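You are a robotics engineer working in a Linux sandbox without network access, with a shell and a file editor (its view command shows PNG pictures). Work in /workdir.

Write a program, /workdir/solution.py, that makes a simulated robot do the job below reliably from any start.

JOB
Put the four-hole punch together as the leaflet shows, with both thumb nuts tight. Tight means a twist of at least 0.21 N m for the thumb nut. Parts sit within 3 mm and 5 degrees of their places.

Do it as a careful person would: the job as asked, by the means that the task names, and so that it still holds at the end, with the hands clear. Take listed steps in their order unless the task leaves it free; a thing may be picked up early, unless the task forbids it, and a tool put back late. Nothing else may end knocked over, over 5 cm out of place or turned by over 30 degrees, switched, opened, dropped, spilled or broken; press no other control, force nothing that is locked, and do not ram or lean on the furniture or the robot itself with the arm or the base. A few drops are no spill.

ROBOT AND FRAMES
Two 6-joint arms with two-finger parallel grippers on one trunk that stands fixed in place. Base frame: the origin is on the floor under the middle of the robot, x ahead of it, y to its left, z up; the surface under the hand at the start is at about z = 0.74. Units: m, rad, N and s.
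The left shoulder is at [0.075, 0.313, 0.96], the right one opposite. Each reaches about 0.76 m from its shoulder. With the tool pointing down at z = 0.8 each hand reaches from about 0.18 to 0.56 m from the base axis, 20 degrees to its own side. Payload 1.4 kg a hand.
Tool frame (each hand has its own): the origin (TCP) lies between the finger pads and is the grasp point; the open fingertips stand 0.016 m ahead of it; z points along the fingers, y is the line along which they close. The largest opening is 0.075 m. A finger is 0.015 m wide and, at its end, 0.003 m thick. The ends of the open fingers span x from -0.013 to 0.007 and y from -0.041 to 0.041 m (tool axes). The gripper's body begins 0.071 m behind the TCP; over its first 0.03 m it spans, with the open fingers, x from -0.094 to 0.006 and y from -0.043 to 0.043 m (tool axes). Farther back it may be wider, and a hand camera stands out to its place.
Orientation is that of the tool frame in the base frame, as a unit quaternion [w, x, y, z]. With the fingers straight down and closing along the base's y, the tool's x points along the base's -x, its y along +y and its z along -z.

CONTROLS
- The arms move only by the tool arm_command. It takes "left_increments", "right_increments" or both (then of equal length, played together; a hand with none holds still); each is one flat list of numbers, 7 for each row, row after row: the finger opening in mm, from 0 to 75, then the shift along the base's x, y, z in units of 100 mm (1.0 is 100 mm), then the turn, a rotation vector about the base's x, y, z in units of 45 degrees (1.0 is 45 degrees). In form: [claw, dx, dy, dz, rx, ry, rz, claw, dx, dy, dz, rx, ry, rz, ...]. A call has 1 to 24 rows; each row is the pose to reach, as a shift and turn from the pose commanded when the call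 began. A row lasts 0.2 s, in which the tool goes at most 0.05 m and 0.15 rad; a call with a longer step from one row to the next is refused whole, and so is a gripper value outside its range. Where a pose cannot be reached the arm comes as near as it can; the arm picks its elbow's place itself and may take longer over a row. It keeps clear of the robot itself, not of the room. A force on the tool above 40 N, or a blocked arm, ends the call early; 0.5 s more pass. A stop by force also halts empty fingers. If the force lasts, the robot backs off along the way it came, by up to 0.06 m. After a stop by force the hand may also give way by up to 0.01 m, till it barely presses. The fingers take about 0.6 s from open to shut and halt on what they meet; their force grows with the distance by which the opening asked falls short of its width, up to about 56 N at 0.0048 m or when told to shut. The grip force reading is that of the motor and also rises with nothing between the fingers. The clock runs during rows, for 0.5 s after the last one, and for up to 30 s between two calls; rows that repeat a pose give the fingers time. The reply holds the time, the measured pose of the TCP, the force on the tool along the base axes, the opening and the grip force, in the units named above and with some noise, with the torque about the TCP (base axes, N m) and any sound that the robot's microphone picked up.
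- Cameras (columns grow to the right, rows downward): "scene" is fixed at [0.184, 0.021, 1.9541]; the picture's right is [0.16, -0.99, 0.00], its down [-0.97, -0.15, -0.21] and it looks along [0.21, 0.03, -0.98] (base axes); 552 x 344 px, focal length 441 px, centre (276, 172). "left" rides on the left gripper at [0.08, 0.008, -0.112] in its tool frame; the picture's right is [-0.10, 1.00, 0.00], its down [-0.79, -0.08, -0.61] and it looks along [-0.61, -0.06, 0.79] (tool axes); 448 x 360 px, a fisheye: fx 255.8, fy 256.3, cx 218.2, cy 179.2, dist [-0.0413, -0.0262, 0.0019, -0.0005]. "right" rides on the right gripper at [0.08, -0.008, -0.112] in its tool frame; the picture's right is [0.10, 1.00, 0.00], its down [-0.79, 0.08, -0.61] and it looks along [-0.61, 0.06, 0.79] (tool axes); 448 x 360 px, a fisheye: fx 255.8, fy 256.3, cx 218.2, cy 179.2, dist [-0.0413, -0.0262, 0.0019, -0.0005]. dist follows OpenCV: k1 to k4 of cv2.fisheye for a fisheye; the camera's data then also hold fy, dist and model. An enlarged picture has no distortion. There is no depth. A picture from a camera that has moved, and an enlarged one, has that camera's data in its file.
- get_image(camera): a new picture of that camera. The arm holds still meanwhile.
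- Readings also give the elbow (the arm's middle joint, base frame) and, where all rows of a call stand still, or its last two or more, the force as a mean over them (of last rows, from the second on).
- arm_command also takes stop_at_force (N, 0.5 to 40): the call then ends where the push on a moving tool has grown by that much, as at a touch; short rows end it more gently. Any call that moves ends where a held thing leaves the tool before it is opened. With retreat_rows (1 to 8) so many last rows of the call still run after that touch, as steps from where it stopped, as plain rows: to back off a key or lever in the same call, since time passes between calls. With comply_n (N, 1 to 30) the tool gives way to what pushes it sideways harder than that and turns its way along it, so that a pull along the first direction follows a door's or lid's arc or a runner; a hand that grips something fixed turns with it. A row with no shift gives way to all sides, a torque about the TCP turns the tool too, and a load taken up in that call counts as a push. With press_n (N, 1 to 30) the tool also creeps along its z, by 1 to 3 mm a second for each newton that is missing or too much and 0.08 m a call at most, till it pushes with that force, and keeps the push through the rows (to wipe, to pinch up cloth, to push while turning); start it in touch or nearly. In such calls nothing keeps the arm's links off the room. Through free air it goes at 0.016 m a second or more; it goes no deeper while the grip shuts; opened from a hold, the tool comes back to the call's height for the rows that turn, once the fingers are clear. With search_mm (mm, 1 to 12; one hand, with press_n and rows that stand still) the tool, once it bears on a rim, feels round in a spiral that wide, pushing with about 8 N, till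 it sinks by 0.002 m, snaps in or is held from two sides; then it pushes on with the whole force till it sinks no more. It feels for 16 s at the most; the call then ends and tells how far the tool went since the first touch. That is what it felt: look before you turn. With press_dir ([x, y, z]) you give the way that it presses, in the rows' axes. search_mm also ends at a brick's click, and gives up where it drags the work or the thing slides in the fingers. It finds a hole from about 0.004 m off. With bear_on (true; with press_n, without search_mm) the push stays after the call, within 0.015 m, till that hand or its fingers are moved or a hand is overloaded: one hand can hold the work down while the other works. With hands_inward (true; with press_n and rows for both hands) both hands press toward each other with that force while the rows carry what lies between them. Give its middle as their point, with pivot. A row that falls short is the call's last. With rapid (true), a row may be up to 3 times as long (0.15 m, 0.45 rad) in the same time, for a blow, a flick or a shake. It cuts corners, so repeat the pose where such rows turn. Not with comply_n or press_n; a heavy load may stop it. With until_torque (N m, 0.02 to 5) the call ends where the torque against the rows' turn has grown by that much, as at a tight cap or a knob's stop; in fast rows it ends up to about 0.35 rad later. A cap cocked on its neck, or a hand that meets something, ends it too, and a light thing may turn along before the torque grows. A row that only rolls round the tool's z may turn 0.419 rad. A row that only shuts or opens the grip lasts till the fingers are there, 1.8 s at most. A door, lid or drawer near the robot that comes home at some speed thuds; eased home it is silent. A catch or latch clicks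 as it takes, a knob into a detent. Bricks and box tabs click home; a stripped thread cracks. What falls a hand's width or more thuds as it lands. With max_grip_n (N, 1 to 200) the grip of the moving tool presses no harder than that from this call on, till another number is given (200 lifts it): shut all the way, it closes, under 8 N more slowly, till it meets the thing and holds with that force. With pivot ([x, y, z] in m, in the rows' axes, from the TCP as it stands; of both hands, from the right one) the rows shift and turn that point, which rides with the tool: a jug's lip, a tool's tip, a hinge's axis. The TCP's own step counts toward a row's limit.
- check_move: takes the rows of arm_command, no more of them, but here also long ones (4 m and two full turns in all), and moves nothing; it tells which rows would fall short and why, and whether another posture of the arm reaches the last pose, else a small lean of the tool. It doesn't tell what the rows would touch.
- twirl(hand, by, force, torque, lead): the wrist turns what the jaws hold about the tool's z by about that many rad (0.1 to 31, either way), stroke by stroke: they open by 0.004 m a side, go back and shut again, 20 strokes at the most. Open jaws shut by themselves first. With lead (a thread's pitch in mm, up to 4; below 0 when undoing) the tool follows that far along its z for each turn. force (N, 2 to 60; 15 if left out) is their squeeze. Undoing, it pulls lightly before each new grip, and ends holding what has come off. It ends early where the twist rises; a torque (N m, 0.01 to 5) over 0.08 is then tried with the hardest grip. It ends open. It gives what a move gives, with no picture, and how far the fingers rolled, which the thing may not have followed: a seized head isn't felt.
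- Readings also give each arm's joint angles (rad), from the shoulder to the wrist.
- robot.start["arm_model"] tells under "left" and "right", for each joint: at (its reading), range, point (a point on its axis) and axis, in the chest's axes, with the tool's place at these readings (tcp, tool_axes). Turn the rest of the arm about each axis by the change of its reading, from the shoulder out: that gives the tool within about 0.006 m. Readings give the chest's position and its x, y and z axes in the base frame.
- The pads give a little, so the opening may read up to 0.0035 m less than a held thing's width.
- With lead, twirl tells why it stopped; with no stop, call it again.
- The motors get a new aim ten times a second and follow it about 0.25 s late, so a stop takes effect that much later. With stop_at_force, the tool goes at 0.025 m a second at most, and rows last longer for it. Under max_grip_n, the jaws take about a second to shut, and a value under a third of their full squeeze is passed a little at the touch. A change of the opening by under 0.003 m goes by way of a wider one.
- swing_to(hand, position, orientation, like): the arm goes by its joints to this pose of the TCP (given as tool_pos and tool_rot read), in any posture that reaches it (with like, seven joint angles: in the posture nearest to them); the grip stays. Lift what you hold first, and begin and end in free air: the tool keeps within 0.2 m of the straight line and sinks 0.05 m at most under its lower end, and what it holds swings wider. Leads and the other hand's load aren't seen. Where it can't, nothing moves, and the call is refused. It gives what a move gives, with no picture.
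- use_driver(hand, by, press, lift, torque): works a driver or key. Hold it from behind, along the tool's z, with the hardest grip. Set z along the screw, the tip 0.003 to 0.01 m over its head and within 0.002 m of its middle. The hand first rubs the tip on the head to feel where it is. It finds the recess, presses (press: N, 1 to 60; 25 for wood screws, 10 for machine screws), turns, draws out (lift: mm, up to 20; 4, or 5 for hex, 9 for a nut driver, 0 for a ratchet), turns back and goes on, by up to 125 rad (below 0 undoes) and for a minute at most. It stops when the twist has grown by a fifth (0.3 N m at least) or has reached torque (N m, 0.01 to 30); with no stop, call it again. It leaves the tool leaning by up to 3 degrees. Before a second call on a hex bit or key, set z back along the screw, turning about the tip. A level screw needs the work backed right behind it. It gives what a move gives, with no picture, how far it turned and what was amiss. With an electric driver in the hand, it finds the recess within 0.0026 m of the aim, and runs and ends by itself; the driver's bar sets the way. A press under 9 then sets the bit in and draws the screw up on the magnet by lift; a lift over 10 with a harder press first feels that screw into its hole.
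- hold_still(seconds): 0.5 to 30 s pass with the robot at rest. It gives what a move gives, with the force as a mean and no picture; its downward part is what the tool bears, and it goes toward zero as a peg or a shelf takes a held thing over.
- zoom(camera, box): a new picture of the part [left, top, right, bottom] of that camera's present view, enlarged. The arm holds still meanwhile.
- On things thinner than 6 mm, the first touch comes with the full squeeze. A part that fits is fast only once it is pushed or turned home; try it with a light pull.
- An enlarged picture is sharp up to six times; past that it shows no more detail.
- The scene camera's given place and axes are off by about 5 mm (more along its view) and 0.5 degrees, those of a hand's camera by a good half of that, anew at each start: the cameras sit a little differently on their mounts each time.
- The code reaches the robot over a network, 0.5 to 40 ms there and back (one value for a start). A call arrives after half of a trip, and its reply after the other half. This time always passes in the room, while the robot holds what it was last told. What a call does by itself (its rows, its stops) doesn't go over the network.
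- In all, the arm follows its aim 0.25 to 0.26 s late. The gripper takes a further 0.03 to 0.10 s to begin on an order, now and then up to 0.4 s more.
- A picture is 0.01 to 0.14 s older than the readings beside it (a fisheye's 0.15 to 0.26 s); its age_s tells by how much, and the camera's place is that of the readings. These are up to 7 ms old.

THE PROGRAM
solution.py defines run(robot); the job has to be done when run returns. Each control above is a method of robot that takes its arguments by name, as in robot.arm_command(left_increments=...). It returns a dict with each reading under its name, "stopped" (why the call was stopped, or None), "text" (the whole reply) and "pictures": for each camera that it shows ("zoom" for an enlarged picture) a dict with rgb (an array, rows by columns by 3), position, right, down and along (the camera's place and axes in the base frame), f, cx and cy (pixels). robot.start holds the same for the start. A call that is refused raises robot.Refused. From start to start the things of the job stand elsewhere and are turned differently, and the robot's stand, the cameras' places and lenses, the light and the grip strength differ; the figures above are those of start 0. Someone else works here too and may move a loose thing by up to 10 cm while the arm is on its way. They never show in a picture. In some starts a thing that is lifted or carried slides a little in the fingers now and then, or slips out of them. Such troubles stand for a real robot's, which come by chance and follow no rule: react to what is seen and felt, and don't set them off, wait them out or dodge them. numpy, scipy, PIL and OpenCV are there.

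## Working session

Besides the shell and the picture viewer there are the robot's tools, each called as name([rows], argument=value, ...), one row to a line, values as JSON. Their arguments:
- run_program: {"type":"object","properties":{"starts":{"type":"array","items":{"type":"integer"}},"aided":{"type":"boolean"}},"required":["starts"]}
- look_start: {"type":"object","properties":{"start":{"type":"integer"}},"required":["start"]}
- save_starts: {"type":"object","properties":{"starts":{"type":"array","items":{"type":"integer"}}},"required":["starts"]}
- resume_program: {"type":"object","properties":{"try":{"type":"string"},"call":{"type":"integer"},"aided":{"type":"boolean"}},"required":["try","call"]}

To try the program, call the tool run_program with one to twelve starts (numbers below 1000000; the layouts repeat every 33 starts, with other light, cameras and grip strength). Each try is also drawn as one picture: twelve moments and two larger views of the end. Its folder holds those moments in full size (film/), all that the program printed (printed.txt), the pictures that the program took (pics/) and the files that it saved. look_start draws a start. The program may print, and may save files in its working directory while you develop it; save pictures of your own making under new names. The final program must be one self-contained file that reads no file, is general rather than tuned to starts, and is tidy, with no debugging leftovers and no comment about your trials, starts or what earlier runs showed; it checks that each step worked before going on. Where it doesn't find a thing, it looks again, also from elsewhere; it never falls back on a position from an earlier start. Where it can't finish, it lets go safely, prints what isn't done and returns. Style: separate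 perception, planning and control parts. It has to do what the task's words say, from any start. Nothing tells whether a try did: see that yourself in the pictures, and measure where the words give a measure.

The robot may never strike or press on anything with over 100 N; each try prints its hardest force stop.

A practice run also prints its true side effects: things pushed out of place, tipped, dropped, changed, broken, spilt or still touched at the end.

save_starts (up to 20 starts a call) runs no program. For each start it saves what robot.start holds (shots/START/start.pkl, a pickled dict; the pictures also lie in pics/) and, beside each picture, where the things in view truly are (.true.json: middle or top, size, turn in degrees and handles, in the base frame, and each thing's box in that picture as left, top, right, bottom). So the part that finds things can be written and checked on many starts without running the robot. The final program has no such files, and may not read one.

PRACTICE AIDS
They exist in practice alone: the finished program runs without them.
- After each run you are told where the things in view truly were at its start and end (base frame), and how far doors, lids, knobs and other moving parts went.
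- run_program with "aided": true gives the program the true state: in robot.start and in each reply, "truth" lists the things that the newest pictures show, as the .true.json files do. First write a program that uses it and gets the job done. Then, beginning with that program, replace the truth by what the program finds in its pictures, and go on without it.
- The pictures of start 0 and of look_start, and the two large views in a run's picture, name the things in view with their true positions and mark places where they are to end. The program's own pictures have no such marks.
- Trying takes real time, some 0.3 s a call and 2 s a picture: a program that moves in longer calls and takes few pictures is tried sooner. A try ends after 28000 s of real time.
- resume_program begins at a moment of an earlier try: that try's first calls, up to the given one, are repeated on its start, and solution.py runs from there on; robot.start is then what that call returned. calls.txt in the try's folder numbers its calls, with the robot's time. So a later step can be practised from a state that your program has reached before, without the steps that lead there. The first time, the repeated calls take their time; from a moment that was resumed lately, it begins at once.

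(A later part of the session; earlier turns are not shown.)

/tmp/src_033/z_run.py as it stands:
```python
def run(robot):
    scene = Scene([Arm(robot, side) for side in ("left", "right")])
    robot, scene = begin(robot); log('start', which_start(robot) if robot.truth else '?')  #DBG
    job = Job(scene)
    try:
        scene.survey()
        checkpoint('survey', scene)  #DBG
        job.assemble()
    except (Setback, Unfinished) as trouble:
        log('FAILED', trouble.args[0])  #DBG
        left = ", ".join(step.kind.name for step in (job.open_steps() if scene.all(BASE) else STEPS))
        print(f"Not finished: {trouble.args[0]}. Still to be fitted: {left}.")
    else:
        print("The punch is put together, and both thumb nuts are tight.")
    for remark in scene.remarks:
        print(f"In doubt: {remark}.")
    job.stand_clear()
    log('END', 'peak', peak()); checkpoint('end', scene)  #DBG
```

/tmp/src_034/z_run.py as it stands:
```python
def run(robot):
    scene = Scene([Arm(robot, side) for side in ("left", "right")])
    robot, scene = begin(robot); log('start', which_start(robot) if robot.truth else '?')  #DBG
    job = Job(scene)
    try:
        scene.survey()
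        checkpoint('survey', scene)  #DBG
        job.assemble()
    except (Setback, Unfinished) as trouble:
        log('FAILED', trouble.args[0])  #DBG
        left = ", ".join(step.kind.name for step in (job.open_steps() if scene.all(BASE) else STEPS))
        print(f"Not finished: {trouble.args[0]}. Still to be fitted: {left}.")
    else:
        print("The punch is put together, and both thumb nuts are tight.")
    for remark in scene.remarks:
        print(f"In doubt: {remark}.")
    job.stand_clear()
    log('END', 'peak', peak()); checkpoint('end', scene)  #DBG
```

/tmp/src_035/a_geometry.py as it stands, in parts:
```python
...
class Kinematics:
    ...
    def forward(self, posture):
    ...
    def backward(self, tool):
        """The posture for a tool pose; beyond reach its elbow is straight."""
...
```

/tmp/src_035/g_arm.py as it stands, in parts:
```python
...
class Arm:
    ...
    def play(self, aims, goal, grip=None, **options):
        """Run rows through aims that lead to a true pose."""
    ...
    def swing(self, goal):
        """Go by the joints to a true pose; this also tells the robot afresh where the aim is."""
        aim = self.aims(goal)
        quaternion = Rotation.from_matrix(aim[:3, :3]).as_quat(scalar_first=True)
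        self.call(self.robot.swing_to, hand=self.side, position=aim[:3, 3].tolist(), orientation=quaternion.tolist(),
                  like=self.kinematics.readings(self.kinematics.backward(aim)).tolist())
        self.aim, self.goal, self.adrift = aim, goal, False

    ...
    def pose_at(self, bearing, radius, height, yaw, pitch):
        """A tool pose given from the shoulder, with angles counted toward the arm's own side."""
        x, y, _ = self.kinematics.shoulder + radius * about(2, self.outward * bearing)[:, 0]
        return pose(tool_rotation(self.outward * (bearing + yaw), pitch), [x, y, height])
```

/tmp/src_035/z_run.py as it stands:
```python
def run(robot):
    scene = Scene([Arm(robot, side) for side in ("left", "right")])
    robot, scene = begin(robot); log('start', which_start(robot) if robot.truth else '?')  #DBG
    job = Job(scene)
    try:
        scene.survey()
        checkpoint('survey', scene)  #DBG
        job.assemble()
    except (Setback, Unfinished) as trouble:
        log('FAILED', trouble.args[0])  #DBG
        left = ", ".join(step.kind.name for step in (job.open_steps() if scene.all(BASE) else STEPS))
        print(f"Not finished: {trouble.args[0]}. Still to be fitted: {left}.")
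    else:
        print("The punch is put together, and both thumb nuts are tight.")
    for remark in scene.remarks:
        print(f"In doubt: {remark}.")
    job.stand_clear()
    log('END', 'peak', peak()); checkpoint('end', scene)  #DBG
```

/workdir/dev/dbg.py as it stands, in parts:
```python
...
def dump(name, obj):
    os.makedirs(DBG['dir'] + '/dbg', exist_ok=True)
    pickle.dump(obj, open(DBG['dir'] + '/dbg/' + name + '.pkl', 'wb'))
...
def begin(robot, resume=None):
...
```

```bash
cd /workdir; sed -n 95,320p src/b_shapes.py
```

```text
    @cached_property
    def corners(self):
        return np.vstack(self.pieces)

    @cached_property
    def skin(self):
        """Points all over the surface, a good centimetre apart."""
        points = []
        for box in self.boxes:
            block = grid(*[np.linspace(low, high, 2 + int((high - low) / (13 * MM))) for low, high in box])
            points.append(block[np.isclose(block[..., None], box).any((1, 2))])
        for x, y, bottom, top, radius in self.cylinders:
            points += [self._circle(x, y, z, radius)[0][::3]
                       for z in np.linspace(bottom, top, 2 + int((top - bottom) / (13 * MM)))]
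        return np.vstack(points)

    @cached_property
    def bounds(self):
        return grid(*zip(self.corners.min(0), self.corners.max(0)))

    @cached_property
    def middle(self):
        return self.bounds.mean(0)

    @cached_property
    def height(self):
        return self.corners[:, 2].max()


class Coil:
    """The outline of a spring's wire: a right-handed helix whose end turns lie close."""

    RADIUS, WIRE = 6.65 * MM, 0.68 * MM
    TURNS, LEVELS = (0, 1, 6, 7), (0.7 * MM, 2.45 * MM, 23.55 * MM, 25.3 * MM)

    def __init__(self):
        turns = np.linspace(0, self.TURNS[-1], 32 * self.TURNS[-1] + 1)
        self.line = self.RADIUS * about(2, 2 * np.pi * turns)[..., 0]
        self.line[:, 2] = np.interp(turns, self.TURNS, self.LEVELS)

    def edges(self, eye):
        """Points on both sides of the wire as seen from the eye, and the step along the wire at each."""
        middles = self.line[::2]
        steps, rays = np.gradient(middles, axis=0), unit(eye - middles)
        sides = self.WIRE * unit(np.cross(steps, rays))
        points, steps, rays = np.vstack([middles + sides, middles - sides]), np.tile(steps, (2, 1)), np.tile(rays, (2, 1))
        ahead = rays @ self.line.T - np.sum(rays * points, 1, keepdims=True)
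        aside = np.square(self.line - points[:, None]).sum(2) - ahead ** 2
        seen = ~((ahead > 2 * self.WIRE) & (aside < (1.25 * self.WIRE) ** 2)).any(1)
        return points[seen], steps[seen]


# What a pixel can show.
HIDDEN, BARE, BLUE, YELLOW, RED, WOOD, STEEL, BLACK = range(8)


@dataclass(frozen=True, eq=False)
class Kind:
    """A sort of thing: its shape, the materials it may show, and how it is held.

    The fingers close on the width, with their tips at the grip height above its lower face.
    """

    name: str
    shape: Shape
    materials: tuple
    count: int = 1
    width: float = 0.0
    grip: float = 0.0
    reversible: bool = False
    weight: float = 0.0

    @property
    def small(self):
        return not len(self.shape.boxes)


# The frame of a bar lies under the middle of its row of holes, with x along the row.
HOLES = (-120, -40, 40, 120)
STUDS = (-158, 158)
BASE = Kind("base", Shape([(-180, 180, -58, 32, 0, 18)], [(x, 0, 18, 66, 3.95) for x in STUDS],
                          [(x, 0, 18, 5.3) for x in HOLES]), (BLUE,), 1, 90 * MM)
BED = Kind("paper bed", Shape([(-172, 172, -36, 22, 0, 10), (-140, 140, 14.3, 22, 10, 18.5)], (),
                              [(x, 0, 10, 9.85) for x in HOLES] + [(x, 0, 10, 4.8) for x in STUDS]),
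           (YELLOW, WOOD), 1, 58 * MM, 2.5 * MM, weight=2.0)
GUIDE = Kind("guide bar", Shape([(-172, 172, -13, 13, 0, 16)], (),
                                [(x, 0, 16, 9) for x in HOLES] + [(x, 0, 13, 3.3) for x in HOLES]
                                + [(x, 0, 16, 4.8) for x in STUDS]),
             (STEEL, BLACK, BLUE), 1, 26 * MM, 3 * MM, True, weight=3.0)
HANDLE = Kind("handle bar", Shape([(-138, 138, -15.5, 15.5, 0, 20)]), (RED, WOOD), 1, 31 * MM, 3 * MM, True,
              weight=1.5)

# The frame of a small part lies in the middle of its lower face, with z along its axis.
DIE = Kind("die", Shape((), [(0, 0, 0, 7, 5), (0, 0, 7, 17, 9.1)], [(0, 0, 0, 3.15), (0, 0, 17, 3.15)],
                        bevels=[(0.8, 0), (0.6, 0.6)]), (STEEL, BLACK), 4, 18 * MM, 10 * MM)
COLLAR = Kind("collar", Shape((), [(0, 0, 0, 12, 11)], [(0, 0, 0, 5.1), (0, 0, 12, 5.1)], bevels=0.4),
              (BLACK, STEEL), 2, 22 * MM, 3 * MM, True)
NUT = Kind("thumb nut", Shape((), [(0, 0, 0, 4, 8), (0, 0, 4, 13, 14)], [(0, 0, 0, 4.2), (0, 0, 13, 4.2)],
                              bevels=[(0, 0), (0, 0.6)]), (YELLOW, WOOD, BLACK), 2, 28 * MM, 4 * MM)
SPRING = Kind("spring", Shape((), [(0, 0, 0, 26, 7.4)], bevels=0.4), (YELLOW, WOOD, BLACK), 4, 15 * MM, 11 * MM, True)
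PIN = Kind("pin", Shape((), [(0, 0, 0, 37, 3), (0, 0, 37, 49, 7.9)], bevels=[(0.9, 0), (0, 1.3)]),
           (BLACK, STEEL), 4, 16 * MM, 39 * MM)
BARS = (BASE, BED, GUIDE, HANDLE)
SMALL_PARTS = (DIE, COLLAR, NUT, SPRING, PIN)

# What else stands on the table.
SLOTS = (-50, 0, 50, 100)
PLATE = (-125, 125, -45, 45, 0, 5)
DIE_RACK = Kind("die rack", Shape([PLATE, (-75, 125, -41, -6.5, 5, 13)], [(x, 25, 5, 22, 3.5) for x in SLOTS],
                                  [(x, -24, 13, 5.3) for x in SLOTS]), (WOOD,))
PIN_RACK = Kind("pin rack", Shape([PLATE, (-75, 125, -17, 17, 5, 27)], (), [(x, 0, 27, 3.4) for x in SLOTS]),
                (WOOD,))
LEAFLET = Kind("leaflet", Shape([(0, 3, -210, 210, 0, 297)], lines=(
    [((0, -200, z), (0, 200, z)) for z in (94, 186)] + [((0, y, 94), (0, y, 280)) for y in (-100.5, 0, 100.5)]
    + [((0, -194, z), (0, -60, z)) for z in (28, 62)] + [((0, y, 28), (0, y, 62)) for y in (-194, -60)])),
    (BLUE, YELLOW, RED, WOOD, STEEL, BLACK))
LEAFLET_LEAN = pose(about(1, 0.51))
TRUNK = Kind("robot", Shape([(-200, 167, -437, 437, 56, 122)], [(60, y, 122, 280, 55) for y in (-300, 300)]),
             (BLUE, STEEL, BLACK))


@dataclass(eq=False)
class Thing:
    """Something at a place; once it is seated it belongs to the punch."""

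    kind: Kind
    place: np.ndarray
    seated: bool = False

    @property
    def shape(self):
        return self.kind.shape

    @property
    def middle(self):
        return carry(self.place, self.shape.middle)

    @property
    def bulk(self):
        """The middle of a bar, or of the thick piece of a small part."""
        return carry(self.place, self.shape.cylinders[-1, 2:4].mean() * UP) if self.kind.small else self.middle

    @property
    def bounds(self):
        return carry(self.place, self.shape.bounds)

    @property
    def corners(self):
        return carry(self.place, self.shape.corners)

    @property
    def pieces(self):
        return [carry(self.place, piece) for piece in self.shape.pieces]

    @property
    def tilt(self):
        return angle_between(self.place[:3, 2], UP)

    def hides(self, points, eye, margin=0.8 * MM):
        back = inverse(self.place)
        return self.shape.hides(carry(back, points), carry(back, eye), margin)

    def contains(self, points, margin):
        return self.hides(points, points + 1e-6, margin)

    def fills(self, point):
        """Whether a point lies inside one of the thing's boxes."""
        local, boxes = carry(inverse(self.place), point), self.shape.boxes
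        return ((boxes[..., 0] < local) & (local < boxes[..., 1])).all(1).any()

    def floors_under(self, point, sunk):
        """The heights of the flat tops that lie under or over a point, and of floors sunk into the holes there."""
        local, boxes, rims = carry(inverse(self.place), point), self.shape.boxes, self.shape.rims
        inside = ((boxes[:, :2, 0] < local[:2]) & (local[:2] < boxes[:, :2, 1])).all(1)
        tops = list(boxes[inside, 2, 1])
        if tops and sunk and (np.linalg.norm(rims[:, :2] - local[:2], axis=1) < 9 * MM).any():
            tops.append(max(tops) - sunk)
        return [carry(self.place, [*local[:2], top])[2] for top in tops]


def as_one(things):
    """Things that are all turned alike, as one thing in the frame of the first."""
    first = things[0]
    offsets = [carry(inverse(first.place), thing.place[:3, 3]) for thing in things]
    return Thing(replace(first.kind, shape=Shape.joined([thing.shape for thing in things], offsets)), first.place)


class Gripper:
    """The hand's shape in the tool frame."""

    # Sections of a finger from its tip back: z, x of the far edge, x of the near edge, thickness.
    SECTIONS = np.array([(16, -7, 6, 2.8), (0, -19, 6.5, 5.5), (-10, -28, 7, 7.5), (-25, -45, 7, 14),
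                         (-40, -70, 7, 21), (-50, -96, 7, 25), (-62, -96, 7, 26)]) * MM
    BODY = Shape([(-96, 7, -46, 46, -84, -60), (-92, -60, -16, 16, -115, -85), (-15, 85, -5, 5, -128, -117)],
                 [(-44, 0, -190, -85, 31)])
    CAMERA = Shape([(-14, 14, -14, 14, -24, 0)])
    EYE = np.array([80, 0, -112]) * MM

    @classmethod
    def finger_pieces(cls, opening):
        pieces = []
        for side in (-1, 1):
            rings = [grid([far, near], side * (opening / 2 + np.array([0, thickness])), [z])
                     for z, far, near, thickness in cls.SECTIONS]
            pieces += [np.vstack(pair) for pair in zip(rings, rings[1:])]
        return pieces

    @classmethod
    def finger_skin(cls, opening):
        points = []
        for z in np.array([16, 13, 10, 6, 2, -3, -9, -16, -24, -32, -41, -50]) * MM:
            far, near, thickness = (np.interp(-z, -cls.SECTIONS[:, 0], cls.SECTIONS[:, i]) for i in (1, 2, 3))
            across = np.linspace(far, near, 4 + int((near - far) / (16 * MM)))
            points.append(grid(across, np.outer([-1, 1], [opening / 2, opening / 2 + thickness]).ravel(), [z]))
        return np.vstack(points)

    @classmethod
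    def body_skin(cls, mount):
        return np.vstack([cls.BODY.skin, carry(mount, cls.CAMERA.skin)])

    @staticmethod
    def finger_outline(opening):
        """The edges of both fingers that stand out in the hand's camera."""
        corners = np.array([(-45, 0, -35), (-6.5, 0, 16), (5.5, 0, 16), (5.5, 2.5, 16), (6, 7, -10), (6.5, 15, -29)])
        chains = [(corners + [0, opening / MM / 2, 0]) * [1, side, 1] for side in (-1, 1)]
        return Shape(lines=[line for chain in chains for line in zip(chain, chain[1:])])
```

```bash
cd /workdir; cat exp/shake.py; cat build.py; sed -n 1,200p dev/dbg.py | head -120
```

```text
def run(robot):
    robot, scene = begin(robot)
    np.set_printoptions(precision=0, suppress=True, linewidth=200)
    arm = scene.arms[0]; k = arm.kinematics
    scene.arms[1].swing(scene.arms[1].rest)
    A = np.array([-0.1, 0.5, 1.3, 0.55, 0.2, 0.8])
    for e, speed in ((0.33, .22), (0.42, .22), (0.52, .22), (0.65, .22), (0.42, .1), (0.8, .22)):
        B = np.array([0.29, 1.03 + (0.4 - e) * 0.49, e, 0.78 + (0.4 - e) * 0.51, -0.03, -0.1])
        arm.swing(arm.model.from_posture(A))
        arm.follow(arm.model.from_posture(A + np.linspace(0, 1, 50)[1:, None] * (B - A)), speed)
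        aim = k.backward(arm.aim); ims = []; log('== e', e, speed, 'z %.3f' % arm.goal[2, 3])
        for i in range(4):
            if i: arm.pause(0.5)
            p = arm.zoom([120, 40, 320, 240]); ims.append(np.float32(cv2.cvtColor(p['rgb'], cv2.COLOR_RGB2GRAY)))
            log('  read-aim', (k.backward(arm.read) - aim) * 1e3, 'pic', (k.backward(picture_pose(p) @ inverse(arm.given_mount)) - aim) * 1e3, 'age %.2f' % p['age_s'])
        w = cv2.createHanningWindow(ims[0].shape[::-1], cv2.CV_32F)
        log('  image shifts mrad', [np.array(cv2.phaseCorrelate(im.copy(), ims[-1].copy(), w)[0]) / p['f'] * 1e3 for im in ims[:-1]])
import glob,re,sys
dbg='final' not in sys.argv
files=[a for a in sys.argv[1:] if a.endswith('.py')]
src=sorted(glob.glob('/workdir/src/[a-y]_*.py'))+(files or ['/workdir/src/z_run.py'])
out=[]
for f in src:
    L=[l for l in open(f).read().rstrip('\n').split('\n') if not re.match(r'from [a-z]_\w+ import',l) and (dbg or not l.endswith('#DBG'))]
    out.append('\n'.join(L).strip('\n'))
    if dbg and len(out)==1: out.append(open('/workdir/dev/dbg.py').read())
s='\n\n\n'.join(out)+'\n'
open('/workdir/solution.py','w').write(s); compile(s,'solution.py','exec'); print(len(s.split('\n')),'lines')
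import os, pickle, time
cv2.setNumThreads(1)
np.set_printoptions(precision=1, suppress=True, linewidth=200)
CAP = 1300
DBG = dict(n=0, robot=None, t=0.0, dir='.')
def log(*a):
    with open(DBG['dir'] + '/log.txt', 'a') as f: print('%5.0f %4.0f %4d' % (DBG['t'], time.process_time(), DBG.get('calls', 0)), *a, file=f)
def overlay(view, items=(), text=''):
    im = view.rgb.copy()
    edge = cv2.morphologyEx(view.masked.astype(np.uint8), cv2.MORPH_GRADIENT, np.ones((2, 2), np.uint8)) > 0
    im[edge] = (0, 160, 255)
    for k, t in enumerate(items):
        for u in Trace.of(view, t.shape, t.place, [o for o in items if o is not t]).pixels:
            cv2.circle(im, (int(u[0] * 8), int(u[1] * 8)), 5, [(255, 0, 255), (0, 255, 0), (0, 255, 255)][k % 3], -1, shift=3)
    cv2.putText(im, text, (3, 14), 0, 0.45, (255, 0, 0), 1)
    return im
def show(tag, views, items=(), text=''):
    DBG['n'] += 1
    os.makedirs(DBG['dir'] + '/dbg', exist_ok=True)
    ims = [overlay(v, items, text) for v in views]; h = max(i.shape[0] for i in ims)
    cv2.imwrite(DBG['dir'] + '/dbg/%04d_%s.jpg' % (DBG['n'], tag), np.hstack([np.pad(i, ((0, h - i.shape[0]), (0, 0), (0, 0))) for i in ims])[:, :, ::-1], [cv2.IMWRITE_JPEG_QUALITY, 85])
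    return DBG['n']
def dump(name, obj):
    os.makedirs(DBG['dir'] + '/dbg', exist_ok=True)
    pickle.dump(obj, open(DBG['dir'] + '/dbg/' + name + '.pkl', 'wb'))
class Spy:
    def __init__(s, robot): s.r = robot; s.start = robot.start; s.Refused = robot.Refused; s.truth = robot.start.get('truth'); DBG['calls'] = 0
    def __getattr__(s, k):
        def f(**kw):
            DBG['calls'] += 1
            if DBG['calls'] == CAP: raise Unfinished('call cap')
            r = getattr(s.r, k)(**kw); DBG['t'] = r.get('time', DBG['t']); s.truth = r.get('truth', s.truth); s.last = r
            extra = [l for l in r.get('text', '').split('\n') if k not in ('zoom', 'get_image') and not l.startswith(('left_', 'right_', 'time', 'chest')) and l.strip() and 'joints allow' not in l]
            if extra: log('  reply', k, extra)
            return r
        return f

def KINDS(): return {k.name: k for k in BARS + SMALL_PARTS + (DIE_RACK, PIN_RACK, LEAFLET, TRUNK)}
TRUE_NAMES = {'base': 'punch base', 'paper bed': 'paper bed', 'handle bar': 'press bar', 'guide bar': 'guide bar', 'die': 'punch die', 'spring': 'return spring', 'pin': 'punch pin', 'collar': 'spacer collar', 'thumb nut': 'thumb nut'}
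def truth_near(thing):
    T = [t for t in (DBG['robot'].truth or []) if t['name'] == TRUE_NAMES.get(thing.kind.name)]
    if not T: return 'no truth'
    t = min(T, key=lambda t: np.linalg.norm(t['centre'] - thing.middle))
    return 'truth %s tilt %s yaw %s err %s' % (np.multiply(t['centre'], 1e3), t.get('tilt'), t.get('yaw'), (thing.middle - t['centre']) * 1e3)
def checkpoint(tag, scene, **extra):
    n = DBG['calls']; log('CHECKPOINT', tag, 'call', n)
    dump('ck_%s' % tag, dict(call=n, extra=extra, start=DBG['start'], bare=np.packbits(scene.bare), things=[(t.kind.name, t.place, t.seated) for t in scene.things],
         arms=[(a.model.errors, a.model.mount, a.model.table, a.aim, a.grip, a.goal, a.burden, a.trim, {k: v for k, v in a.reply.items() if k != 'pictures'}) for a in scene.arms]))
def begin(robot, resume=None):
    robot = DBG['robot'] = Spy(robot); DBG['start'] = robot.start
    if not resume: return robot, Scene([Arm(robot, s) for s in ('left', 'right')])
    D = pickle.load(open('/workdir/runs/%s/dbg/ck_%s.pkl' % resume, 'rb')); now = robot.start; DBG['start'] = robot.start = D['start']; DBG['calls'] = D['call']
    scene = Scene([Arm(robot, s) for s in ('left', 'right')])
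    for a, d in zip(scene.arms, D['arms']):
        a.model.errors, a.model.mount, a.model.table, a.aim, a.grip = d[:5]; a.reply = d[-1]; a.goal = a.model.true(a.aim)
        if len(d) > 6: a.goal, a.burden, a.trim = d[5:8]
    scene.things = [Thing(KINDS()[n], p, s) for n, p, s in D['things']]; scene.bare = np.unpackbits(D['bare']).reshape(Chart(.002).shape) > 0
    DBG['extra'] = D.get('extra')
    return robot, scene
def keep(tag, shots, **kw):
    dump('%s%04d' % (tag, DBG['n'] + 1), dict(shots=[(s.model.kinematics.shoulder[1] > 0, s.posture, s.opening, s.pictures) for s in shots], truth=DBG['robot'].truth, **kw))
def rel(arm, tool, held):
    place = tool @ held.place; t = twist_between(place, arm.tool @ held.place); R = place[:3, :3] if not held.kind.small else about(2, yaw_of(tool) + np.pi)
    return np.r_[t[:3] @ R, t[3:] @ R] * 1e3
def which_start(robot):
    T = robot.start.get('truth') or []; P = np.array([t['centre'] for t in T]); best = (9, -1)
    for s in range(20):
        import json; Q = json.load(open('/workdir/dev/starts.json'))[str(s)]
        d = np.median(np.linalg.norm(P[:, None] - np.array(Q), axis=2).min(1)); best = min(best, (d, s))
    return best[1]
def peak():
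    import resource; return resource.getrusage(resource.RUSAGE_SELF).ru_maxrss // 1024
```

```bash
cd /workdir; cat > exp/fric.py <<'EOF'
def run(robot):
    robot, scene = begin(robot)
    out = []
    for arm in scene.arms: arm.swing(arm.rest)
    for arm in scene.arms:
        k = arm.kinematics
        S = np.sign(arm.DITHER)
        for vp in ((1.0, 0.3, 1.0, 0.4, 0.0), (0.3, 0.28, 0.93, 0.6, 0.0), (-0.3, 0.42, 0.93, -0.9, 0.1), (-0.3, 0.51, 0.93, 0.3, 0.3), (0.2, 0.47, 0.95, 0.9, 0.0)):
            tool = arm.pose_at(*vp); arm.swing(tool)
            P = k.backward(arm.aim); rec = dict(side=arm.side, P=P)
            def go(name, offs):
                arm.play(k.forward(P + np.array(offs)), tool); rec[name] = k.backward(arm.read) - P
            z = np.zeros(6); d = 0.06 * S * [1, 0.6, 1, 0.8, 0.8, 0.8]
            ramp = [d * f for f in (0.5, 1, 1, 1, 0.85, 0.7, 0.55, 0.4, 0.3, 0.2, 0.1, 0, 0)]
            go('plus', ramp); go('minus', [-r for r in ramp])
            for amp in (0.015, 0.03):
                rock = amp * np.repeat((-1.0) ** np.arange(8) * np.linspace(1, 0.25 if amp < 0.02 else 0.15, 8), 2)
                go('d%.3f' % amp, [0.5 * d, d, d, 0.5 * d] + list(np.outer(rock, arm.DITHER)) + [z, z])
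            out.append(rec)
        arm.swing(arm.rest)
    dump('fric', out)
EOF
python3 build.py exp/fric.py
```

```text
3189 lines
```

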